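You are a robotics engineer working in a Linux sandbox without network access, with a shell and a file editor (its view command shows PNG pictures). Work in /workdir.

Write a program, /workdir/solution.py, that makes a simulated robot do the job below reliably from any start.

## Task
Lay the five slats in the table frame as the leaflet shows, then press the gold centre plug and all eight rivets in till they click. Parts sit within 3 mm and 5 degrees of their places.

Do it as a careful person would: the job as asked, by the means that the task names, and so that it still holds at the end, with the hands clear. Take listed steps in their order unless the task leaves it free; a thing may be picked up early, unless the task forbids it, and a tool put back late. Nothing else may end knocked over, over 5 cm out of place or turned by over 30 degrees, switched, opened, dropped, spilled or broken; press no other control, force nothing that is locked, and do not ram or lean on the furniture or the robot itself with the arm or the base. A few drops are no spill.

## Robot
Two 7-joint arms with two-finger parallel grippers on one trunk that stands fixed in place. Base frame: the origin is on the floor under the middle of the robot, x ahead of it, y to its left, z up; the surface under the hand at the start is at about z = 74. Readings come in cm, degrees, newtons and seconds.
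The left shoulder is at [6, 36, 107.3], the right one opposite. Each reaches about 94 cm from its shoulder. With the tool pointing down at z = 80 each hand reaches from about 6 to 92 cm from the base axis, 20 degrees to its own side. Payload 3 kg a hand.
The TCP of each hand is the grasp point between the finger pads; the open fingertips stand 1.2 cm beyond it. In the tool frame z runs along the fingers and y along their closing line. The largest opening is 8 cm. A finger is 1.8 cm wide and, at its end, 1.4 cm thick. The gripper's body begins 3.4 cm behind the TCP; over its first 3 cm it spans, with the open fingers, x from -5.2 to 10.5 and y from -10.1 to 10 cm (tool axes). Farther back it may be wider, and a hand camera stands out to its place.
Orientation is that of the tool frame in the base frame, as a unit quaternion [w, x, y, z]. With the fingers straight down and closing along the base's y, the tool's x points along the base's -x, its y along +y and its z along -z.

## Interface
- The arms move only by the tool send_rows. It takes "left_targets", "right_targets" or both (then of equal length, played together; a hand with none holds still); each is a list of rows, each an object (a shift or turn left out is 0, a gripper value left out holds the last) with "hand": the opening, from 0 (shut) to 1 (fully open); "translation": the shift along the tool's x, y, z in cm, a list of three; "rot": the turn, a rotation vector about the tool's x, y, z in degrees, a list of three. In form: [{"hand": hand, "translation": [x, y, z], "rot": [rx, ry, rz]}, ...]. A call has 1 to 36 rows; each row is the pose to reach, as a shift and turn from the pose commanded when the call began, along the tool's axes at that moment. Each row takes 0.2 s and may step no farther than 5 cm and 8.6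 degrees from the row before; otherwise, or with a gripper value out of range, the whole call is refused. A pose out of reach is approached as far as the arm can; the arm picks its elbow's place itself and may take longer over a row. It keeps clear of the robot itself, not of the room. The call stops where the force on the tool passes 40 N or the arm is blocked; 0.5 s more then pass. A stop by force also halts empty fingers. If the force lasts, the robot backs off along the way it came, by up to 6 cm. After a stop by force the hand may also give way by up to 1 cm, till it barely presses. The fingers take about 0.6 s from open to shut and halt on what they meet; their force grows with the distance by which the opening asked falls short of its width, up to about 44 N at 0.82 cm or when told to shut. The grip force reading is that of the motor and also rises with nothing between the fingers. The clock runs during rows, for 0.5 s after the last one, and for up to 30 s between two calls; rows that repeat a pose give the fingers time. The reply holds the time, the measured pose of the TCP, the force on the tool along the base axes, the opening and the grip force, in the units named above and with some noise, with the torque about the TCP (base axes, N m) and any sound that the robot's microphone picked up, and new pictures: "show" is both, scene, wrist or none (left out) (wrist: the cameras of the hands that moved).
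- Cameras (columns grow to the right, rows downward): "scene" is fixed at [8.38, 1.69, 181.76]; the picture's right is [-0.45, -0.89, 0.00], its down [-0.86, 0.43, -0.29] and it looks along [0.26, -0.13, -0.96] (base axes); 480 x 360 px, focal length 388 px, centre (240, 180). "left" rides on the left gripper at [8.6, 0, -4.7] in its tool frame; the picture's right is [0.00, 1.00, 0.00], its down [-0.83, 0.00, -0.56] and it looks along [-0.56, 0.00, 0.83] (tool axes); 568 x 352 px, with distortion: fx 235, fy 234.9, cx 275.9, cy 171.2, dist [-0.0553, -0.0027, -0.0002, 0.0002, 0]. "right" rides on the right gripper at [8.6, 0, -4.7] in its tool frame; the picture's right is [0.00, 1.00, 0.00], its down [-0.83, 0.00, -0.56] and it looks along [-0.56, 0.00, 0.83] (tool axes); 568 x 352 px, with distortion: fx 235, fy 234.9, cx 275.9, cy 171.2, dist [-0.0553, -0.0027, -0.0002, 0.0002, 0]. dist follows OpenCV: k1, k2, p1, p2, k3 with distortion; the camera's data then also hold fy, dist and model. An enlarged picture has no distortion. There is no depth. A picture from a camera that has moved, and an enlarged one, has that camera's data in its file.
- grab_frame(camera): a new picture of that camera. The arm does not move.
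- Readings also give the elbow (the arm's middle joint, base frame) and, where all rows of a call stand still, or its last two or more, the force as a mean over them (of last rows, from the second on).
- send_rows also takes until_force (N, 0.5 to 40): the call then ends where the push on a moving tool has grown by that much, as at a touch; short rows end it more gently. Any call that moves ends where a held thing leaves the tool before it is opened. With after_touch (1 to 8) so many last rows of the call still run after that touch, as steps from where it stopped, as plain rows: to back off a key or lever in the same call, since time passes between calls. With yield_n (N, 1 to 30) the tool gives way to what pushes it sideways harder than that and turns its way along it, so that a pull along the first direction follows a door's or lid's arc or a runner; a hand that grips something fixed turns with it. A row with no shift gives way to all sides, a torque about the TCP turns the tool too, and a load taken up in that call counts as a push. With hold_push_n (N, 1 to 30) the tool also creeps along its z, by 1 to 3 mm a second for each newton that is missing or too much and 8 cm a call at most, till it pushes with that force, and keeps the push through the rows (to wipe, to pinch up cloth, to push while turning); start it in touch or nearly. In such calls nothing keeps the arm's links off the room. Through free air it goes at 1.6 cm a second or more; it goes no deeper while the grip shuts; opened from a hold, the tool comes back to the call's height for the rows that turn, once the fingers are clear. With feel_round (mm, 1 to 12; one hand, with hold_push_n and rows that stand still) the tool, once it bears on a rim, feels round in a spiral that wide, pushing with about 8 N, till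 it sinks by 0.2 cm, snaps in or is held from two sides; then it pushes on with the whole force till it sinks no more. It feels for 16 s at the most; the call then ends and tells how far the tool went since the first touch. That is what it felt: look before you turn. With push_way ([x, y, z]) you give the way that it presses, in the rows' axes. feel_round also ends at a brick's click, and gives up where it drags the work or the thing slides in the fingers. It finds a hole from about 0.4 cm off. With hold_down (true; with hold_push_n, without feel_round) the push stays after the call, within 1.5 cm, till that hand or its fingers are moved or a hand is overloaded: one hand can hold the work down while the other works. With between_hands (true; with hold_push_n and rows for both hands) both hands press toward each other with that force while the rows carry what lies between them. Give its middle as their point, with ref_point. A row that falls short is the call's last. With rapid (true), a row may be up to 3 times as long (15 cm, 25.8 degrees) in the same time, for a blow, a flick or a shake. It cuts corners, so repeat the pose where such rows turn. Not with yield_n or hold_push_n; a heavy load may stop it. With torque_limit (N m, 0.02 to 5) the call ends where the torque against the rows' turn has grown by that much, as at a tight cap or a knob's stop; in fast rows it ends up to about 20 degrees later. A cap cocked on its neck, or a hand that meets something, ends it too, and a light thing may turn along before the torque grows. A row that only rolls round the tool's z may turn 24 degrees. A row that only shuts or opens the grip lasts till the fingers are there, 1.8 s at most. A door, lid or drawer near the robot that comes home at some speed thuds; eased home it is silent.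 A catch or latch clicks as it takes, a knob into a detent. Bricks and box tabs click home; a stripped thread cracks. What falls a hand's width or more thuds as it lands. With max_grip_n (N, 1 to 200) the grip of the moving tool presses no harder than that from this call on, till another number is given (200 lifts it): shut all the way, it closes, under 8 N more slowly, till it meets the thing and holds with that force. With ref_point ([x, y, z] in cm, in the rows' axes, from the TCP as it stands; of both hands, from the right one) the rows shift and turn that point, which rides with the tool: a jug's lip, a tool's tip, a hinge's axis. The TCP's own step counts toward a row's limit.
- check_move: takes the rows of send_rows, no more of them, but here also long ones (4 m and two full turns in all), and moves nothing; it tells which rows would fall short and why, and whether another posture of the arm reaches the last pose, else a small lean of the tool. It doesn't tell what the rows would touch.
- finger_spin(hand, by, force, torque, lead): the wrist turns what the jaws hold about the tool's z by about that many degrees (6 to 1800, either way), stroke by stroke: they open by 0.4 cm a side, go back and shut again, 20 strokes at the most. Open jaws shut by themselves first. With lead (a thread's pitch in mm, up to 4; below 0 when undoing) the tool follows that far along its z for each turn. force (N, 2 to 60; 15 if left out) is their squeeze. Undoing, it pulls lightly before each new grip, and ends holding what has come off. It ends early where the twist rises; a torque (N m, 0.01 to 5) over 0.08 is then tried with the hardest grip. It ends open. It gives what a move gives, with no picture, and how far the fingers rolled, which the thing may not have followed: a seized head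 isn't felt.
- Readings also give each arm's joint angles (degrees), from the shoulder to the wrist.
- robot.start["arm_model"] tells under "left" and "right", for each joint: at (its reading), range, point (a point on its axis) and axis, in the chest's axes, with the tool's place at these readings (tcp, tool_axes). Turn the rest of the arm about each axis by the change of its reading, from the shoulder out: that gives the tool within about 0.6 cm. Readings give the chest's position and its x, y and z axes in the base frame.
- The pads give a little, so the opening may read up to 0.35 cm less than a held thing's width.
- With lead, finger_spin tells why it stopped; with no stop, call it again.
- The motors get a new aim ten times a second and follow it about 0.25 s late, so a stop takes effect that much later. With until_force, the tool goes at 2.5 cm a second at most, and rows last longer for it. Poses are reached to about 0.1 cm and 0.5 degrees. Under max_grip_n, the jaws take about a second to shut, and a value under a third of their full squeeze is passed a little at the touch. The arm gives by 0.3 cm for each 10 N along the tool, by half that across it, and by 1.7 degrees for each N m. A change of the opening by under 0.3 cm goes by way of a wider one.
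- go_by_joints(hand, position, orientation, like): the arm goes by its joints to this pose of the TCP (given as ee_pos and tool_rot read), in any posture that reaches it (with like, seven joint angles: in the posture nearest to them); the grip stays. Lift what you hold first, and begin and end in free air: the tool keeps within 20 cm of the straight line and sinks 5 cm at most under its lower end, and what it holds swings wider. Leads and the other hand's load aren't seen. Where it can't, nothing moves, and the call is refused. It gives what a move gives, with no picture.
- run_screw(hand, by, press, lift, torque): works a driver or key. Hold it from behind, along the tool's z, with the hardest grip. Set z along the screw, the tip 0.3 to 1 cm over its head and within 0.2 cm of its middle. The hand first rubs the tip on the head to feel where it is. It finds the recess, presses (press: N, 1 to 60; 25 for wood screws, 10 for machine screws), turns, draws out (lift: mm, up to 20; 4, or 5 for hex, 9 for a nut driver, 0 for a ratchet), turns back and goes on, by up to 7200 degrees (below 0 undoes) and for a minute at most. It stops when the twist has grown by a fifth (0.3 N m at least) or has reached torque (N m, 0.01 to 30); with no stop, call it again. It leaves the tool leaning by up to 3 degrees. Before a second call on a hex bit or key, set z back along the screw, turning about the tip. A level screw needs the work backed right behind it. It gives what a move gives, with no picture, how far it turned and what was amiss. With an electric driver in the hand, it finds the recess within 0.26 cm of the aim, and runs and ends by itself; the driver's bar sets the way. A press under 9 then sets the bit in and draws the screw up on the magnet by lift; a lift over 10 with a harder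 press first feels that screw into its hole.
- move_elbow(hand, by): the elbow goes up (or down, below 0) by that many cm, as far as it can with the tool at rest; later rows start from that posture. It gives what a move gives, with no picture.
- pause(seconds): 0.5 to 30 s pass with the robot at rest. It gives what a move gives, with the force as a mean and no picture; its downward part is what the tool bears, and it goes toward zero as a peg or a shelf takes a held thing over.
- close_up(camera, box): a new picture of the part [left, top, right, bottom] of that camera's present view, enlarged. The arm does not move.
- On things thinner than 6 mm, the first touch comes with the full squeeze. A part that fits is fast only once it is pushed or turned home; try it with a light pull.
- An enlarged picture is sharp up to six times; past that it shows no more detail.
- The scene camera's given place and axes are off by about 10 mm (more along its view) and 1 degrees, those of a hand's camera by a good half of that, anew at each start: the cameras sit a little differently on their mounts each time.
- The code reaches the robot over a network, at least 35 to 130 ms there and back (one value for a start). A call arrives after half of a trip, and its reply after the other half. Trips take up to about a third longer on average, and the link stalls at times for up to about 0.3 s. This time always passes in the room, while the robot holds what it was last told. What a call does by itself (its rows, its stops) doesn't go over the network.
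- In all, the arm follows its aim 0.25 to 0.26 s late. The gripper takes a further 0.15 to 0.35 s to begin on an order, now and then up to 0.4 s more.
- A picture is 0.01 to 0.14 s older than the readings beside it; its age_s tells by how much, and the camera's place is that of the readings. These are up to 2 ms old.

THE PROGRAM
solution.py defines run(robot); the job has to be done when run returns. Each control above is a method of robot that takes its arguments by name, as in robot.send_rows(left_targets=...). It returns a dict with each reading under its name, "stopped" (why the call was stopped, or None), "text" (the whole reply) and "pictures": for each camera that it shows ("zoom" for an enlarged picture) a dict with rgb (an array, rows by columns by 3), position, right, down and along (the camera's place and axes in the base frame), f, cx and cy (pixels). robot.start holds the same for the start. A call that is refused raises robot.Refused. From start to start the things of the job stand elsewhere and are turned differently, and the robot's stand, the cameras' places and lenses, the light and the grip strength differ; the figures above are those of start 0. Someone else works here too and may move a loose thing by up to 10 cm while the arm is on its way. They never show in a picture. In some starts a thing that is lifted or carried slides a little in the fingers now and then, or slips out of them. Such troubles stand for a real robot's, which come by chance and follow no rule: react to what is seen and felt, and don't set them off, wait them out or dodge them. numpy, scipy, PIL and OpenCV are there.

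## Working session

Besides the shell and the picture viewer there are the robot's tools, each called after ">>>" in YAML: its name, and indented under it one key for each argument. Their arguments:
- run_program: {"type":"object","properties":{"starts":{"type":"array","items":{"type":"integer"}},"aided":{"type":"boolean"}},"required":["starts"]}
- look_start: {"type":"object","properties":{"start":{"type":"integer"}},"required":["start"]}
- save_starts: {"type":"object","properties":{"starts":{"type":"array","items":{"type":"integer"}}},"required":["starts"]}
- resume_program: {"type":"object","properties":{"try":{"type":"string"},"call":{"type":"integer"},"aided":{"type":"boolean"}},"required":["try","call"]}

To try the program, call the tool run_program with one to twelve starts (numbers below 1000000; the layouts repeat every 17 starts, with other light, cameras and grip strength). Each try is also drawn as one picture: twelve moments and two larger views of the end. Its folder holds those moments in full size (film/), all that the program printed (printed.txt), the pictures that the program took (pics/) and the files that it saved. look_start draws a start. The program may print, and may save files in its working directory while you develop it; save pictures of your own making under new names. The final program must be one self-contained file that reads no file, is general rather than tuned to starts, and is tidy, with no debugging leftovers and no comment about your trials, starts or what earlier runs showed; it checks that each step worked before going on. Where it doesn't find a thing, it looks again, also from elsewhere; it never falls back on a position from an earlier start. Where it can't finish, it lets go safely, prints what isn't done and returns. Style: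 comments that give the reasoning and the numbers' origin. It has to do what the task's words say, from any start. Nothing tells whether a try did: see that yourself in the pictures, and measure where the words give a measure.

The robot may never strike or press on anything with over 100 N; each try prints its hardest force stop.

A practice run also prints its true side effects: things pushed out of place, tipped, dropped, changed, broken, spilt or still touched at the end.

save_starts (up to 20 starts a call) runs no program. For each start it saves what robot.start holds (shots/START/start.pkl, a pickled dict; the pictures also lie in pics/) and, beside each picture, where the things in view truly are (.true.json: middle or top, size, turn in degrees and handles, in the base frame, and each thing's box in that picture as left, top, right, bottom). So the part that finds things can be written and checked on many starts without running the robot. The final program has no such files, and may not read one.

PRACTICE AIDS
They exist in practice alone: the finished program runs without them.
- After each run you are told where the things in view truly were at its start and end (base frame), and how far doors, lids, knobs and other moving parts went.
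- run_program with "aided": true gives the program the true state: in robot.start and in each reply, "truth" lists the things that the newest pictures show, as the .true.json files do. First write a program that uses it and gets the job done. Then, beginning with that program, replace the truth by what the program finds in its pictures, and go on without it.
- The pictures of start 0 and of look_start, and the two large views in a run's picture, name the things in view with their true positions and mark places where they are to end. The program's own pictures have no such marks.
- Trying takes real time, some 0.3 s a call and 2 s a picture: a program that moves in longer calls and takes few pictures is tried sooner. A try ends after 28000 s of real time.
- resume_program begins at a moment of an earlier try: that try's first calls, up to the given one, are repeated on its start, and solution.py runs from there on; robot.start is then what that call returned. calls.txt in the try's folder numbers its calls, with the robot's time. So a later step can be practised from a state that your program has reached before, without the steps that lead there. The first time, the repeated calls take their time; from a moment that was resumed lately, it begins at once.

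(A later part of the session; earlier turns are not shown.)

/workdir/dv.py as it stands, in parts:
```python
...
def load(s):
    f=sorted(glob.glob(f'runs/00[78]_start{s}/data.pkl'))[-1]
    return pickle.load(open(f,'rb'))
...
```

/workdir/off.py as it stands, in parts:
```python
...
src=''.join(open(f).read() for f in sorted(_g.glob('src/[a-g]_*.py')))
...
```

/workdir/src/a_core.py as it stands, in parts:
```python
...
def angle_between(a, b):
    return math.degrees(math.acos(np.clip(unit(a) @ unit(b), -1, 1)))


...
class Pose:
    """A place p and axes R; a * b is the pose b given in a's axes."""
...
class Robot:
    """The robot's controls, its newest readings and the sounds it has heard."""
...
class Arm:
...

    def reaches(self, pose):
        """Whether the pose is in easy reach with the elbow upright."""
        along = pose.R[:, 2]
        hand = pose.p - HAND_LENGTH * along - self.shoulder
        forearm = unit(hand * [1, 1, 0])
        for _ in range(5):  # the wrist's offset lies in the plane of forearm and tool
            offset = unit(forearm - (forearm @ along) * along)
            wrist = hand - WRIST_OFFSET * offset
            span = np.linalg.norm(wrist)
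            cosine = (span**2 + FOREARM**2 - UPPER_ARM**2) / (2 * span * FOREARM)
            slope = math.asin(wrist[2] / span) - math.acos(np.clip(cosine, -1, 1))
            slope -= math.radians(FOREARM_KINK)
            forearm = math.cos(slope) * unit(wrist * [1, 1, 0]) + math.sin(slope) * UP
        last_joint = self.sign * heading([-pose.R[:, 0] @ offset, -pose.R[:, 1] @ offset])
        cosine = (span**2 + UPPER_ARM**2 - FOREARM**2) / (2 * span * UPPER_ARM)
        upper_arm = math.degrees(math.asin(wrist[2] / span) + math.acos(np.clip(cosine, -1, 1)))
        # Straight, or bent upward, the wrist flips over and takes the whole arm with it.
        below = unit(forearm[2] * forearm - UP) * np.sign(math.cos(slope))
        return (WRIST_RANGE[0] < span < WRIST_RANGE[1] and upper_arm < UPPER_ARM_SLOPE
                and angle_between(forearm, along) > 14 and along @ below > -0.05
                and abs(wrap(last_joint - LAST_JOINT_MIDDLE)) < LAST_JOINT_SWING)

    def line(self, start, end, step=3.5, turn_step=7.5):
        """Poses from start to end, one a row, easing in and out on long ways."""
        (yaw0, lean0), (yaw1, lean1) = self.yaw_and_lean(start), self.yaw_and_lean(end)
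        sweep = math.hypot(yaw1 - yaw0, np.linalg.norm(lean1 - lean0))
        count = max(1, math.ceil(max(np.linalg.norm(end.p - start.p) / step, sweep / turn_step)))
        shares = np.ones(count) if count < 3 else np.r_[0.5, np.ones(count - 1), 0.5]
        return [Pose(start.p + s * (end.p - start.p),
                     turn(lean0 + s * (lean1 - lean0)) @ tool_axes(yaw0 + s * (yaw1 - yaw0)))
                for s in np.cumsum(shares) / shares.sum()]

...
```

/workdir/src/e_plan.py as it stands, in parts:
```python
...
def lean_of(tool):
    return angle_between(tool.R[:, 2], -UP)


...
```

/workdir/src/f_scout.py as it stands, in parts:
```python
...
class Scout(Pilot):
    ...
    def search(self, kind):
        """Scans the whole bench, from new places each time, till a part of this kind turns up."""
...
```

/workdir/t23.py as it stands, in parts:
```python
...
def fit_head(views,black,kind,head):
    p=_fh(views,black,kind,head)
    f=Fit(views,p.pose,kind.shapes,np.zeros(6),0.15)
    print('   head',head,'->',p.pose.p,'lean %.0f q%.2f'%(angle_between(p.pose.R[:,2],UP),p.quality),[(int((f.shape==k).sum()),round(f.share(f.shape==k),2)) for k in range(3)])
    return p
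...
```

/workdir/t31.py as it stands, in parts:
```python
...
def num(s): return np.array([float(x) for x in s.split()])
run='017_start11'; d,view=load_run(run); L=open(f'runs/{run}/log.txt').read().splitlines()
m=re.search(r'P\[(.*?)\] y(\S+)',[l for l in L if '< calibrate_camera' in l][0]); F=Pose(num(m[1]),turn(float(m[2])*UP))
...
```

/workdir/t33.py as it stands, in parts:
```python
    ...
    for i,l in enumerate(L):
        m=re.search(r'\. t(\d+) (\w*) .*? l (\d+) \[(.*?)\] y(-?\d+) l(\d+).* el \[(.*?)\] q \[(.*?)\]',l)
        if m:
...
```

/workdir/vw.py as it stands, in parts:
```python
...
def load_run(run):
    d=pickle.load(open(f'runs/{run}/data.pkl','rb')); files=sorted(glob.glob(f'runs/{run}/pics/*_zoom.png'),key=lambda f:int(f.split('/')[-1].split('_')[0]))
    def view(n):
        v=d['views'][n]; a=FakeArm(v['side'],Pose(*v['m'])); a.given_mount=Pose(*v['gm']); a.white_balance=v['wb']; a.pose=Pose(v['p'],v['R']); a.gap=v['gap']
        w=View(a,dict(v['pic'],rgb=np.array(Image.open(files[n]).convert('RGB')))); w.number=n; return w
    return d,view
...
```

```bash
cd /workdir && sed -n 1330,1345p runs/017_start16/log.txt | sed -e 's/ F \[[^]]*\]//' -e 's/  */ /g' | cut -c1-150; cat > t34.py <<'EOF'
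from vw import *
import re
class C:
    def __init__(s,st): s.start=st
R=Robot(C(pickle.load(open('shots/16/start.pkl','rb'))))
s=src[src.index('    def reaches(self, pose):'):src.index('    def line(self')]
s=s[:s.index('        return (WRIST')]+'        return angle_between(forearm, along), along@below, span\n'
import textwrap; exec(textwrap.dedent(s).replace('def reaches','def wrist'))
for run in sorted(r[5:] for r in glob.glob('runs/017_start*')):
    d=pickle.load(open(f'runs/{run}/data.pkl','rb')); last=None
    for l in open(f'runs/{run}/log.txt'):
        m=re.search(r' el \[(.*?)\] q \[(.*?)\]',l)
        if m: last=np.array(m[2].split(),int); el=m[1]
        m=re.search(r'# picture (\d+)',l)
        if m:
            v=d['views'][int(m[1])]; w=wrist(getattr(R,v['side']),Pose(v['p'],v['R']))
            if w[0]<30 or abs(last[2])>30: print(run,m[1],v['side'][0],v['p'].round(),'lean %.0f'%lean_of(Pose(v['p'],v['R'])),'bend %.0f below %.2f span %.0f'%w,last,el)
EOF
python3 t34.py
```

```text
 > pick <rivet P[66.96 18.91 75.9 ] y9.4 l76.1 q0.89 f1> left Grip(P[0. 0. 1.] y97.8 l55.0 open 2.8 c8.4)
 . t1281 l 1 [67.71 18.52 86.49] y-0 l6 gap 7.98 el [ 29. 27. 129.] q [ 26 34 -10 102 4 50 14] 
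 . t1282 go_by_joints l 0 [67.66 18.54 86.49] y-0 l6 gap 7.98 el [ 29. 29. 129.] q [ 18 33 -2 102 -2 50 18] 
 . t1286 l 16 [66.95 18.46 80.68] y-77 l21 gap 2.84 el [ 32. 28. 125.] q [ 16 42 5 96 -25 57 -41] 
 # picture 132 f750
 ~ fit 202 last_look [v132] n 108 share 0.96 0.98 d [-0.03 0.15 -0. ] [0. 0. 0.]
 . t1288 l 3 [66.99 18.56 78.38] y-77 l21 gap 2.84 el [ 33. 28. 124.] q [ 16 45 4 95 -26 55 -40] 
 . t1290 l 10 [66.99 18.52 76.89] y-77 l21 gap 2.84 el [ 33. 28. 123.] q [ 16 46 4 95 -26 54 -40] uf4 
 . t1292 l 5 [66.99 18.52 76.89] y-77 l21 gap 1.25 el [ 33. 28. 123.] q [ 16 46 4 95 -26 54 -40] 
 . t1294 l 5 [67.02 18.59 79.49] y-77 l21 gap 1.24 el [ 32. 28. 125.] q [ 16 43 4 96 -25 56 -41] 
 > set_pin left
 > hover left 4.70 [1.50, 2.50, 1.50]
 . t1296 l 4 [66.99 18.57 86.44] y-77 l21 gap 1.24 el [ 30. 28. 128.] q [ 16 36 6 97 -24 61 -43] 
 . t1299 l 15 [66. 8.88 91.87] y-76 l55 gap 1.24 el [ 31. 47. 126.] q [ -39 48 64 119 38 15 -106] 
 # picture 133 f211
 > measure_held left v133
017_start10 2 l [54.  6. 89.] lean 20 bend 17 below 0.24 span 43 [ 37  15  -7 134 -32  16  60]  19.  27. 136.
017_start10 12 r [54.  7. 89.] lean 20 bend 27 below 0.39 span 51 [ 59  26 -17 117 -16  24  59]  19. -19. 132.
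017_start10 23 l [61. 27. 81.] lean 0 bend 27 below 0.46 span 47 [ 10  27  -1 125   1  27   8]  28.  33. 132.
017_start10 34 l [60. 36. 90.] lean 6 bend 29 below 0.49 span 43 [-11  12  10 133   0  29  13]  21.  37. 136.
017_start10 49 r [ 61. -20.  80.] lean 0 bend 29 below 0.49 span 49 [ 22  30  -5 121   6  29  12]  28. -28. 131.
017_start10 59 r [ 61. -15.  81.] lean 1 bend 30 below 0.49 span 50 [   0   32   20  119  -19   31 -125]  30. -33. 130.
017_start10 65 l [46. 52. 80.] lean 5 bend 22 below 0.36 span 36 [-29  15   6 147   7  21  60]  21.  43. 136.
017_start10 69 l [48. 34. 89.] lean 10 bend 25 below 0.40 span 32 [  6  -3  -3 155 -22  25  83]  12.  35. 139.
017_start10 73 l [48. 44. 82.] lean 23 bend 29 below 0.28 span 37 [ -8  13  -5 146  56  30   6]  21.  39. 136.
017_start10 78 r [ 55. -37.  86.] lean 0 bend 29 below 0.49 span 40 [-12  11  10 140  -4  29 -14]  20. -38. 137.
017_start10 79 r [ 56. -37.  82.] lean 0 bend 23 below 0.39 span 41 [  0  20  -2 137   2  23  -3]  24. -36. 134.
017_start10 83 r [ 61. -40.  81.] lean 0 bend 28 below 0.47 span 47 [ -7  26   3 126  -3  28  -3]  27. -38. 132.
017_start10 103 r [ 58. -25.  82.] lean 0 bend 27 below 0.46 span 44 [  0  22  11 131  -9  28 -71]  25. -34. 134.
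017_start10 107 r [ 55. -25.  90.] lean 10 bend 27 below 0.44 span 40 [ -4   7  16 141  13  27 -59]  18. -35. 138.
017_start10 108 r [ 48. -13.  91.] lean 7 bend 27 below 0.44 span 37 [ 29   2  -1 145  10  27  19]  14. -32. 139.
017_start10 112 r [65. 12. 88.] lean 30 bend 27 below 0.35 span 61 [ 47  44  -8  91 -30  25  64]  26. -17. 125.
017_start10 120 l [56. 25. 90.] lean 6 bend 28 below 0.47 span 40 [ 11   8   3 139  -9  28  21]  18.  33. 137.
017_start10 123 l [60. 54. 81.] lean 0 bend 29 below 0.49 span 48 [-12  28  -6 123   5  29  23]  28.  42. 131.
017_start10 126 l [48. 32. 87.] lean 0 bend 26 below 0.43 span 34 [  8   3  -3 151   0  26 -10]  16.  35. 138.
017_start10 135 l [59. 51. 82.] lean 0 bend 28 below 0.47 span 47 [ -2  26 -13 126  12  28  66]  27.  39. 132.
017_start10 139 l [50. 29. 83.] lean 0 bend 20 below 0.34 span 36 [ 12  13  -2 147   1  20   8]  21.  33. 136.
017_start10 144 l [45. 18. 90.] lean 8 bend 27 below 0.43 span 33 [ 26  -3  -1 154 -16  27  38]  12.  33. 139.
017_start10 183 l [62. 11. 89.] lean 10 bend 29 below 0.48 span 50 [ 20  22   4 120 -12  30  34]  24.  29. 134.
017_start11 2 l [43. -2. 89.] lean 20 bend 22 below 0.29 span 41 [ 50  11  -5 137 -38  22  80]  16.  25. 137.
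017_start11 12 r [44. -3. 89.] lean 20 bend 18 below 0.23 span 38 [ 50   7 -10 144 -41  18  78]  15. -28. 138.
017_start11 23 l [51. 17. 80.] lean 1 bend 22 below 0.37 span 41 [ 24  20  -2 138  -1  22  24]  23.  28. 134.
017_start11 29 l [51. 24. 81.] lean 1 bend 19 below 0.33 span 38 [ 19  18  -3 143   0  19  16]  23.  31. 135.
017_start11 34 l [40. 10. 90.] lean 8 bend 26 below 0.43 span 33 [ 37  -2   2 153 -15  26  35]  12.  31. 139.
017_start11 36 l [45.  4. 96.] lean 14 bend 29 below 0.46 span 39 [ 36  -1   2 142  18  29  52]  12.  31. 139.
017_start11 39 r [ 51. -23.  81.] lean 2 bend 20 below 0.33 span 38 [ 20  18  -4 143  -1  20  17]  23. -31. 135.
017_start11 40 r [51. -8. 83.] lean 0 bend 27 below 0.45 span 44 [ 30  21   2 132  -1  27  33]  22. -27. 134.
017_start11 45 r [ 53. -30.  81.] lean 0 bend 20 below 0.33 span 39 [  4  18   3 142  -2  20   9]  24. -34. 135.
017_start11 46 r [ 53. -14.  83.] lean 0 bend 26 below 0.44 span 43 [ 16  20   8 134  -6  26  29]  23. -30. 134.
017_start11 51 l [41. 32. 81.] lean 12 bend 27 below 0.46 span 31 [  2   7   3 157   7  27   2]  18.  35. 138.
017_start11 57 r [ 54. -50.  81.] lean 0 bend 23 below 0.39 span 42 [-16  20  -1 137   0  23 -17]  24. -41. 134.
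017_start11 61 r [ 40. -35.  82.] lean 8 bend 24 below 0.41 span 28 [ -2   2   3 162   0  24   1]  16. -36. 139.
017_start11 63 r [ 46. -43.  87.] lean 0 bend 25 below 0.43 span 32 [ -1   0  -9 155   0  25  34]  14. -38. 139.
017_start11 65 r [ 47. -43.  83.] lean 8 bend 30 below 0.50 span 36 [ -2  10  -8 148   0  30 -10]  20. -38. 137.
017_start11 69 r [ 47. -34.  90.] lean 10 bend 25 below 0.40 span 31 [ -1  -5   4 156  21  25 -76]  11. -36. 140.
017_start11 73 r [ 59. -45.  82.] lean 0 bend 28 below 0.47 span 46 [-11  24   1 129  -1  28  -9]  26. -40. 133.
017_start11 82 r [34. -7. 90.] lean 9 bend 29 below 0.46 span 32 [ 41  -6   6 156 -17  29  45]   9. -32. 140.
017_start11 86 r [ 46. -14.  86.] lean 0 bend 26 below 0.43 span 37 [ 18   8  10 146  -4  26  32]  17. -31. 137.
017_start11 89 l [58. 30. 83.] lean 0 bend 27 below 0.45 span 44 [  6  21   0 132   0  27   7]  25.  34. 134.
017_start11 94 l [46. 24. 89.] lean 7 bend 25 below 0.41 span 31 [ 17  -4   0 156 -12  25  27]  12.  34. 140.
017_start11 96 l [58. 46. 85.] lean 8 bend 25 below 0.41 span 43 [  2  17 -12 135  -7  24  26]  23.  37. 135.
017_start11 97 l [59. 47. 81.] lean 0 bend 27 below 0.45 span 45 [ -7  24  -5 129   5  27  74]  26.  39. 133.
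017_start11 99 l [47. 43. 85.] lean 0 bend 23 below 0.39 span 33 [  5   5 -15 153   3  23  32]  17.  37. 138.
017_start11 100 l [48. 42. 85.] lean 13 bend 28 below 0.42 span 35 [-10   6   4 150 -28  28 -10]  17.  37. 138.
017_start11 101 l [48. 43. 81.] lean 8 bend 28 below 0.48 span 37 [-16  13   6 146  -6  29  -6]  20.  40. 136.
017_start11 106 l [44. 32. 89.] lean 11 bend 30 below 0.46 span 30 [  3  -7   2 158  22  30 -58]  10.  35. 139.
017_start11 110 l [56.  3. 89.] lean 40 bend 37 below 0.20 span 48 [ -16   28   46  126   46   22 -107]  27.  35. 132.
017_start11 112 l [53. 41. 85.] lean 0 bend 25 below 0.43 span 38 [-14  11   7 143  -3  26 -20]  20.  38. 137.
017_start11 113 l [53. 41. 81.] lean 0 bend 21 below 0.35 span 39 [  4  18  -9 142   8  21  78]  23.  36. 135.
017_start11 117 l [48. 28. 89.] lean 10 bend 27 below 0.42 span 33 [ 10  -1   1 153 -22  27  90]  14.  34. 139.
017_start11 119 l [54. 42. 83.] lean 0 bend 24 below 0.40 span 39 [-10  14   2 142  -2  24 -51]  22.  38. 136.
017_start11 125 l [45. 43. 89.] lean 10 bend 29 below 0.46 span 31 [ -5  -6  -3 157 -21  29  54]  11.  37. 140.
017_start11 127 l [53. 42. 83.] lean 0 bend 24 below 0.40 span 39 [-12  14   4 142  -3  24 -20]  22.  39. 136.
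017_start11 135 l [58. 21. 82.] lean 0 bend 28 below 0.46 span 45 [ 15  23   1 130  -1  28  17]  25.  31. 133.
017_start11 136 l [46.  8. 86.] lean 0 bend 28 below 0.48 span 40 [ 28  12   7 140  -3  28  37]  18.  29. 137.
017_start11 163 r [35.  2. 93.] lean 15 bend 16 below 0.27 span 34 [ 42  -2  11 152  -3  16  56]  10. -30. 139.
017_start11 212 r [35.  2. 93.] lean 15 bend 16 below 0.27 span 34 [ 39  -2  14 151  -3  16  56]  10. -30. 139.
017_start11 233 r [ 60. -12.  90.] lean 10 bend 30 below 0.49 span 48 [ 11  18  13 125   4  29 -41]  23. -31. 135.
017_start11 249 r [35.  3. 93.] lean 10 bend 28 below 0.46 span 37 [ 44   0   9 145 -13  28  50]  11. -30. 139.
017_start11 301 r [35.  2. 93.] lean 15 bend 15 below 0.26 span 34 [ 42  -2  10 152  -4  15  56]  10. -30. 139.
017_start12 2 l [49. -9. 89.] lean 20 bend 27 below 0.39 span 50 [ 51  22  -4 120 -30  27  73]  19.  21. 134.
017_start12 12 r [49. -8. 89.] lean 20 bend 15 below 0.19 span 38 [ 46   8 -15 144 -38  14  67]  16. -29. 137.
017_start12 23 l [56. 12. 81.] lean 0 bend 28 below 0.46 span 47 [ 25  27   0 126  -1  28  26]  26.  27. 132.
017_start12 27 r [ 51. -13.  91.] lean 10 bend 26 below 0.42 span 39 [ 13   6  13 141  10  26 -42]  16. -32. 138.
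017_start12 37 r [ 56. -28.  81.] lean 1 bend 23 below 0.39 span 42 [  7  22   1 135  -4  23  12]  25. -33. 134.
017_start12 38 r [ 56. -14.  83.] lean 0 bend 29 below 0.49 span 46 [ 18  24   6 127  -5  29  28]  25. -29. 133.
017_start12 43 l [56. 19. 81.] lean 1 bend 25 below 0.43 span 45 [ 22  24  -3 131   2  25  17]  25.  28. 133.
017_start12 57 r [ 56. -35.  81.] lean 0 bend 22 below 0.38 span 42 [  0  21   1 137   0  22   1]  25. -36. 134.
017_start12 61 r [ 51. -27.  91.] lean 10 bend 27 below 0.43 span 36 [  1   0  11 148  17  26 -63]  14. -34. 139.
017_start12 62 r [ 44. -14.  92.] lean 7 bend 27 below 0.45 span 33 [  7  -6  23 152  14  28  17]  10. -32. 139.
017_start12 65 r [ 56. -20.  85.] lean 0 bend 30 below 0.49 span 44 [ 23  18  -4 132   4  30  15]  23. -30. 135.
017_start12 66 r [ 56. -19.  83.] lean 0 bend 27 below 0.46 span 44 [ 23  21  -4 132   3  27  16]  24. -29. 134.
017_start12 80 r [ 49. -14.  92.] lean 7 bend 29 below 0.48 span 38 [ 24   1   3 144   9  29  19]  14. -32. 139.
017_start12 83 r [ 51. -56.  81.] lean 0 bend 23 below 0.38 span 41 [-24  20   1 138  -1  23 -23]  23. -43. 135.
017_start12 87 r [ 47. -46.  82.] lean 8 bend 24 below 0.38 span 35 [ -7  10  -6 150 -17  23 -58]  20. -39. 137.
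017_start12 91 r [ 46. -27.  91.] lean 10 bend 25 below 0.40 span 30 [ 12  -8   0 158  18  25 -64]  10. -35. 140.
017_start12 95 r [ 48. -23.  81.] lean 24 bend 18 below 0.03 span 36 [   3   16   16  146   77   14 -127]  22. -33. 135.
017_start12 102 r [ 59. -50.  82.] lean 0 bend 28 below 0.48 span 46 [-12  24  -2 128   2  28   0]  26. -41. 133.
017_start12 111 l [49. 25. 88.] lean 0 bend 28 below 0.47 span 35 [ -1   3  14 149  -2  28  60]  15.  34. 138.
017_start12 113 l [49. 27. 83.] lean 0 bend 20 below 0.35 span 36 [ 14  12  -2 148   1  20  11]  20.  33. 137.
017_start12 122 l [60.  3. 89.] lean 35 bend 20 below 0.10 span 50 [ 43  25 -14 120 -65  16  97]  22.  23. 132.
017_start12 125 l [42. 32. 83.] lean 8 bend 26 below 0.44 span 31 [ 11   4  -4 157   3  26   4]  17.  35. 138.
017_start12 128 l [48. 39. 87.] lean 0 bend 25 below 0.42 span 33 [ -7   2   3 153   0  25 -18]  16.  37. 138.
017_start12 129 l [50. 39. 81.] lean 8 bend 30 below 0.50 span 38 [ -6  15   2 144  -2  30  -2]  22.  37. 136.
017_start12 137 l [50.  9. 80.] lean 0 bend 24 below 0.40 span 44 [ 19  24  12 132 -12  24 -50]  25.  28. 133.
017_start12 144 l [58. 38. 81.] lean 0 bend 25 below 0.43 span 44 [ -1  23  -2 132   2  25  -4]  26.  36. 133.
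017_start14 2 l [49. -8. 89.] lean 20 bend 27 below 0.38 span 49 [ 51  22  -5 121 -29  26  72]  19.  21. 133.
017_start14 12 r [49. -8. 89.] lean 20 bend 15 below 0.19 span 38 [ 44   8 -13 144 -38  14  68]  16. -29. 137.
017_start14 23 l [56. 12. 80.] lean 0 bend 27 below 0.46 span 47 [ 24  27   2 126  -1  27  26]  26.  27. 132.
017_start14 25 l [54. 13. 90.] lean 10 bend 29 below 0.46 span 42 [ 17  11   8 135  14  28 -62]  19.  31. 137.
017_start14 34 l [48. -8. 83.] lean 24 bend 21 below 0.22 span 49 [ 53  29  -7 121 -47  19  90]  20.  19. 131.
017_start14 39 l [56. 19. 81.] lean 1 bend 26 below 0.44 span 45 [ 19  24   0 131  -2  26  20]  26.  30. 133.
017_start14 45 r [ 56. -28.  81.] lean 0 bend 22 below 0.38 span 42 [  6  22   2 136  -3  22  12]  25. -34. 133.
017_start14 46 r [ 56. -13.  83.] lean 0 bend 29 below 0.49 span 46 [ 17  24   7 127  -5  29  28]  25. -29. 133.
017_start14 51 r [ 56. -35.  81.] lean 0 bend 22 below 0.38 span 42 [ -2  21   2 137  -1  22   1]  25. -36. 134.
017_start14 55 r [ 52. -33.  91.] lean 10 bend 28 below 0.44 span 35 [  0   0   3 149  18  28 -72]  14. -35. 139.
017_start14 56 r [ 44. -20.  92.] lean 7 bend 26 below 0.43 span 30 [  5 -10  19 157  15  27  10]   8. -33. 140.
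017_start14 59 r [ 56. -29.  81.] lean 0 bend 23 below 0.39 span 42 [  2  22   5 135  -6  23  12]  25. -35. 134.
017_start14 60 r [ 56. -19.  83.] lean 0 bend 27 below 0.45 span 44 [ 11  22   8 132  -7  27  24]  25. -32. 134.
017_start14 65 l [56. 26. 81.] lean 0 bend 23 below 0.40 span 43 [  4  22   6 135  -7  24  16]  25.  33. 133.
017_start14 70 l [44. 25. 90.] lean 6 bend 25 below 0.42 span 30 [ 20  -8  -4 159 -12  26  25]   9.  36. 140.
017_start14 73 l [56. 22. 81.] lean 1 bend 25 below 0.42 span 44 [ 14  23   2 132  -3  25  18]  25.  31. 133.
017_start14 79 r [ 40. -44.  83.] lean 8 bend 25 below 0.42 span 29 [ -9   2  -4 161  -4  25 -10]  15. -38. 138.
017_start14 87 r [ 43. -37.  83.] lean 8 bend 27 below 0.45 span 31 [ -3   5   1 157  -1  26   0]  17. -36. 138.
017_start14 95 r [ 57. -27.  91.] lean 10 bend 29 below 0.47 span 41 [  7   8   2 138  16  29 -65]  18. -34. 138.
017_start14 96 r [ 49. -15.  92.] lean 7 bend 28 below 0.46 span 37 [ 20   1   6 145   8  28  18]  14. -32. 138.
017_start14 99 r [ 48. -50.  83.] lean 0 bend 20 below 0.34 span 36 [-16  12  -2 148   1  20 -19]  20. -41. 137.
017_start14 103 r [ 53. -50.  83.] lean 0 bend 24 below 0.40 span 40 [-21  17   4 139  -3  24 -29]  22. -42. 135.
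017_start14 105 r [ 50. -44.  88.] lean 0 bend 30 below 0.50 span 36 [ -5   4  -5 147   1  30  35]  16. -38. 138.
017_start14 107 r [ 52. -45.  83.] lean 0 bend 21 below 0.36 span 38 [ -15   14    3  144   -2   21 -100]  21. -40. 136.
017_start14 111 r [ 46. -29.  91.] lean 10 bend 25 below 0.39 span 30 [  9  -8   0 158  19  25 -68]  10. -35. 140.
017_start14 116 r [ 51. -19.  86.] lean 0 bend 28 below 0.46 span 39 [ 10  11  11 141  -5  28  24]  20. -33. 136.
017_start14 117 r [ 50. -25.  88.] lean 0 bend 30 below 0.50 span 36 [ 22   4  -8 147   0  30  59]  16. -33. 138.
017_start14 119 r [ 51. -26.  82.] lean 0 bend 21 below 0.36 span 38 [  6  14   6 144  -4  21 -29]  22. -33. 136.
017_start14 122 l [47. 40. 86.] lean 1 bend 24 below 0.41 span 33 [ -2   2  -4 154   2  24 -21]  15.  37. 139.
017_start14 123 l [48. 40. 81.] lean 8 bend 28 below 0.48 span 37 [ -1  13  -4 147   1  28  -6]  21.  37. 136.
017_start14 127 l [47. 27. 90.] lean 10 bend 29 below 0.46 span 33 [ 17  -4  -3 153 -20  29  92]  12.  35. 139.
017_start14 129 l [51. 39. 84.] lean 0 bend 23 below 0.39 span 37 [ -9  11   5 146  -2  23 -47]  20.  37. 137.
017_start14 133 l [51. 38. 84.] lean 0 bend 23 below 0.39 span 37 [ -5  11   2 147  -1  23 -17]  20.  37. 137.
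017_start14 137 l [60. 38. 81.] lean 0 bend 27 below 0.45 span 46 [ -8  25   5 129  -5  27 -44]  27.  38. 132.
017_start14 141 l [58. 42. 81.] lean 0 bend 26 below 0.44 span 44 [ -3  23  -3 131   3  26  81]  26.  38. 133.
017_start14 145 l [41. 25. 82.] lean 8 bend 25 below 0.43 span 31 [ 22   5  -5 158   7  25  11]  16.  33. 138.
017_start14 149 r [ 47. -10.  91.] lean 10 bend 23 below 0.38 span 36 [ 21   2  12 147  10  22 -37]  14. -31. 138.
017_start14 152 r [53. -5. 91.] lean 14 bend 26 below 0.41 span 44 [ 38  12  -6 132  23  27  42]  18. -27. 136.
017_start14 153 r [54. -4. 87.] lean 30 bend 16 below 0.05 span 45 [ 58  23 -27 130 -58   7  91]  19. -22. 133.
017_start14 156 r [ 64. -31.  81.] lean 30 bend 27 below 0.17 span 49 [ 13  30  -6 122 -64  25 -62]  29. -32. 131.
017_start14 159 l [51. 39. 84.] lean 0 bend 23 below 0.40 span 36 [-10  10   6 147  -3  23 -16]  19.  37. 137.
017_start14 161 l [51. 39. 84.] lean 0 bend 23 below 0.40 span 37 [ -6  11   3 146  -1  23 -48]  20.  37. 137.
017_start14 165 l [51. 38. 84.] lean 0 bend 23 below 0.40 span 37 [ -3  10   0 146   0  23 -18]  20.  37. 137.
017_start14 167 l [51. 39. 84.] lean 0 bend 23 below 0.40 span 37 [ -6  10   3 146  -1  23 -48]  20.  37. 137.
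017_start14 171 l [51. 38. 84.] lean 0 bend 23 below 0.38 span 36 [ -3  10   0 147   0  23 -18]  20.  37. 137.
017_start14 173 l [51. 38. 84.] lean 0 bend 23 below 0.39 span 37 [ -6  11   3 146  -2  23 -47]  20.  37. 137.
017_start14 177 l [51. 38. 84.] lean 0 bend 23 below 0.39 span 36 [ -3  10   0 147   0  23 -18]  20.  37. 137.
017_start14 182 l [49. 32. 90.] lean 10 bend 27 below 0.43 span 33 [ 11  -2  -4 152 -20  28  84]  13.  35. 139.
017_start14 184 l [51. 38. 84.] lean 0 bend 23 below 0.39 span 37 [-16  11  13 146  -6  23 -44]  20.  38. 137.
017_start14 188 l [51. 38. 84.] lean 0 bend 23 below 0.39 span 36 [ -4  10   2 147  -1  23 -17]  20.  37. 137.
017_start14 190 l [51. 38. 84.] lean 0 bend 23 below 0.38 span 36 [ -7  10   4 147  -2  23 -46]  20.  37. 137.
017_start14 194 l [51. 38. 84.] lean 0 bend 23 below 0.38 span 36 [ -4  10   1 147  -1  23 -16]  20.  37. 137.
017_start14 196 l [51. 38. 84.] lean 0 bend 23 below 0.39 span 36 [ -6  10   3 147  -2  23 -47]  20.  37. 137.
017_start16 2 l [54. -3. 89.] lean 20 bend 24 below 0.34 span 48 [ 44  21  -5 123 -29  23  66]  20.  23. 134.
017_start16 12 r [54. -3. 89.] lean 20 bend 19 below 0.27 span 45 [ 51  17 -17 132 -24  17  58]  18. -24. 135.
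017_start16 34 l [52. 17. 88.] lean 20 bend 14 below 0.16 span 37 [-24  12  46 148  24   9 -63]  20.  36. 137.
017_start16 43 r [ 61. -23.  81.] lean 1 bend 29 below 0.48 span 48 [ 15  28  -1 123   0  29  13]  28. -31. 131.
017_start16 49 r [ 61. -30.  81.] lean 0 bend 27 below 0.46 span 47 [  5  27   1 126   0  27   5]  28. -34. 132.
017_start16 55 l [61. 31. 81.] lean 1 bend 27 below 0.46 span 47 [  7  27  -2 126   0  27   5]  27.  33. 132.
017_start16 60 r [ 45. -39.  87.] lean 0 bend 25 below 0.42 span 31 [-13  -2  10 157   1  25 -20]  13. -36. 139.
017_start16 61 r [ 47. -39.  83.] lean 8 bend 29 below 0.49 span 35 [-13  10   9 150  -4  29   0]  19. -38. 137.
017_start16 76 r [ 51. -40.  87.] lean 0 bend 28 below 0.47 span 36 [  4   5  -9 147   2  28  39]  17. -36. 138.
017_start16 78 r [ 51. -41.  83.] lean 0 bend 21 below 0.36 span 37 [-12  13   5 146  -3  21 -49]  21. -38. 136.
017_start16 82 r [ 58. -29.  90.] lean 10 bend 28 below 0.46 span 42 [ -6  10  13 137  12  28 -63]  19. -36. 137.
017_start16 83 r [ 51. -16.  90.] lean 7 bend 27 below 0.45 span 38 [ 23   4   1 144   8  27  16]  16. -32. 138.
017_start16 86 r [ 61. -21.  81.] lean 0 bend 29 below 0.48 span 49 [  4  30  10 122 -10  29 -58]  29. -33. 131.
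017_start16 90 r [ 66. -15.  89.] lean 35 bend 27 below 0.17 span 50 [-16  30  36 121  42  15 -91]  28. -37. 132.
017_start16 118 r [ 61. -27.  85.] lean 9 bend 44 below 0.68 span 50 [ 49  30 -39 119  19  45  28]  24. -23. 131.
017_start16 121 r [66.  3. 88.] lean 35 bend 24 below 0.19 span 56 [ 57  37 -26 108 -33  14  74]  22. -17. 128.
017_start16 124 l [67. 47. 81.] lean 8 bend 25 below 0.42 span 51 [ -6  32  -4 117  -7  25  41]  30.  39. 130.
017_start16 129 l [56. 25. 89.] lean 6 bend 28 below 0.46 span 40 [  6   9   6 139 -10  28  20]  19.  34. 137.
017_start16 133 l [66.  9. 92.] lean 55 bend 45 below 0.05 span 52 [ -39   48   64  119   38   15 -106]  31.  47. 126.
017_start16 134 l [50. 41. 85.] lean 0 bend 24 below 0.40 span 35 [  0   8  -7 148   3  24  36]  19.  37. 138.
017_start16 135 l [51. 40. 85.] lean 12 bend 29 below 0.45 span 37 [ -6  10   2 145 -25  29 -10]  19.  37. 137.
017_start16 136 l [50. 41. 81.] lean 8 bend 29 below 0.49 span 38 [ -9  15   3 143  -8  30 -15]  22.  38. 136.
017_start16 145 l [50. 42. 89.] lean 10 bend 20 below 0.32 span 33 [-10   1   3 152  19  20 -55]  15.  37. 139.
017_start16 149 l [55.  2. 87.] lean 30 bend 18 below 0.10 span 46 [ 50  22 -18 128 -59  13  93]  20.  23. 134.
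017_start8 2 l [38. -4. 89.] lean 20 bend 24 below 0.30 span 40 [ 60   9  -9 141 -40  23  87]  13.  25. 137.
017_start8 12 r [39. -3. 89.] lean 20 bend 19 below 0.22 span 35 [ 42   2   1 150 -47  19  87]  13. -30. 138.
017_start8 23 l [49. 17. 81.] lean 1 bend 20 below 0.35 span 39 [ 29  18  -5 142   2  20  22]  22.  28. 135.
017_start8 29 l [50. 24. 81.] lean 2 bend 19 below 0.33 span 37 [ 11  17   3 145  -9  19  23]  23.  33. 135.
017_start8 37 l [56. 15. 81.] lean 1 bend 26 below 0.44 span 46 [ 21  26   2 127   1  26  14]  26.  28. 132.
017_start8 43 r [ 51. -23.  81.] lean 0 bend 20 below 0.34 span 38 [ 14  18   1 143  -2  20  18]  23. -31. 135.
017_start8 47 r [ 47. -24.  90.] lean 10 bend 23 below 0.37 span 31 [ 19  -5  -2 156  18  23 -60]  11. -35. 139.
017_start8 48 r [ 39. -12.  91.] lean 8 bend 24 below 0.40 span 30 [ 20  -9  16 158  18  25  20]   8. -33. 140.
017_start8 71 r [ 49. -44.  88.] lean 0 bend 28 below 0.47 span 34 [-10   2  -1 150   0  28  34]  15. -38. 139.
017_start8 73 r [ 49. -45.  82.] lean 0 bend 20 below 0.34 span 36 [-12  12   0 148   0  20 -12]  20. -39. 136.
017_start8 81 r [ 49. -38.  85.] lean 0 bend 23 below 0.39 span 34 [ -3   6   0 151   0  23  -2]  18. -37. 138.
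017_start8 85 r [ 58. -36.  83.] lean 0 bend 26 below 0.44 span 43 [  2  20  -1 134   0  26   0]  25. -36. 134.
017_start8 86 r [ 51. -14.  86.] lean 0 bend 29 below 0.49 span 42 [ 19  14   7 137  -4  30  28]  20. -30. 136.
017_start8 89 r [ 57. -45.  83.] lean 0 bend 26 below 0.44 span 43 [-16  20   5 134  -4  26  -7]  24. -40. 134.
017_start8 93 r [ 47. -16.  90.] lean 10 bend 22 below 0.36 span 34 [ 20  -1   6 151  15  22 -47]  13. -33. 139.
017_start8 97 r [ 45. -47.  81.] lean 8 bend 21 below 0.32 span 33 [-16  11   1 152 -23  21 -54]  19. -40. 137.
017_start8 104 r [41. -9. 86.] lean 0 bend 25 below 0.42 span 36 [ 32   6   6 148  -2  25  39]  16. -29. 138.
017_start8 107 l [56. 47. 81.] lean 0 bend 24 below 0.41 span 43 [ -9  21  -3 135   2  24  61]  25.  39. 134.
017_start8 115 l [39. 44. 81.] lean 8 bend 23 below 0.38 span 29 [-16   5   2 161  -5  22  -9]  17.  39. 138.
017_start8 118 l [52. 31. 88.] lean 0 bend 29 below 0.49 span 38 [  6   6   1 145   0  29  -8]  18.  35. 138.
017_start8 119 l [54. 31. 83.] lean 0 bend 24 below 0.40 span 40 [  7  16   0 140   0  24   6]  23.  34. 135.
017_start8 127 l [62. 38. 82.] lean 0 bend 30 below 0.50 span 47 [  2  25  -4 125   3  30  41]  27.  36. 132.
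017_start8 131 l [61. 34. 83.] lean 0 bend 29 below 0.49 span 46 [  3  24  -1 127   1  29   1]  26.  35. 133.
017_start8 137 l [55. 32. 86.] lean 0 bend 29 below 0.48 span 41 [  0  13   5 138  -2  29 -38]  21.  35. 136.
017_start8 139 l [57. 31. 80.] lean 0 bend 23 below 0.39 span 43 [ 10  23  -3 134   4  23  34]  26.  33. 133.
017_start8 140 l [53. 21. 86.] lean 0 bend 29 below 0.48 span 40 [ 46  14 -27 139  13  29  53]  19.  28. 136.
017_start8 167 r [35.  4. 90.] lean 10 bend 25 below 0.41 span 39 [ 54   6   0 142 -15  25  52]  13. -27. 138.
017_start8 182 r [29.  2. 93.] lean 10 bend 29 below 0.47 span 34 [ 52  -7   8 152 -13  29  56]   8. -32. 140.
017_start8 189 l [45. 14. 91.] lean 8 bend 25 below 0.42 span 34 [ 26  -3   4 151  11  26  20]  12.  33. 139.
017_start8 204 r [29.  2. 93.] lean 10 bend 29 below 0.47 span 34 [ 55  -7   5 152 -13  28  57]   8. -32. 139.
017_start8 211 l [43. 14. 90.] lean 10 bend 18 below 0.31 span 31 [ 30  -4   0 156  -9  18  24]  11.  33. 140.
017_start8 226 r [29.  2. 94.] lean 10 bend 29 below 0.47 span 34 [ 56  -7   4 152 -14  29  57]   8. -32. 139.
017_start8 273 r [29.  2. 93.] lean 10 bend 29 below 0.47 span 34 [ 52  -7   8 152 -13  29  56]   8. -32. 140.
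017_start8 300 r [29.  2. 94.] lean 10 bend 29 below 0.47 span 34 [ 56  -7   4 152 -14  29  57]   8. -32. 140.
017_start8 328 r [ 54. -13.  90.] lean 15 bend 15 below 0.25 span 40 [ 12  10  13 140  -4  15 -48]  19. -32. 137.
017_start8 352 r [45. -8. 90.] lean 10 bend 21 below 0.36 span 36 [ 28   2   8 148  10  22 -33]  14. -30. 139.
017_start8 368 r [29.  2. 94.] lean 10 bend 29 below 0.47 span 34 [ 56  -7   4 152 -13  29  56]   8. -32. 140.
017_start8 390 r [29.  2. 93.] lean 10 bend 29 below 0.47 span 34 [ 54  -7   6 152 -13  28  57]   8. -32. 140.
017_start8 434 l [34.  2. 93.] lean 15 bend 15 below 0.25 span 30 [ 42  -8   8 158  -2  14  37]   8.  32. 140.
```

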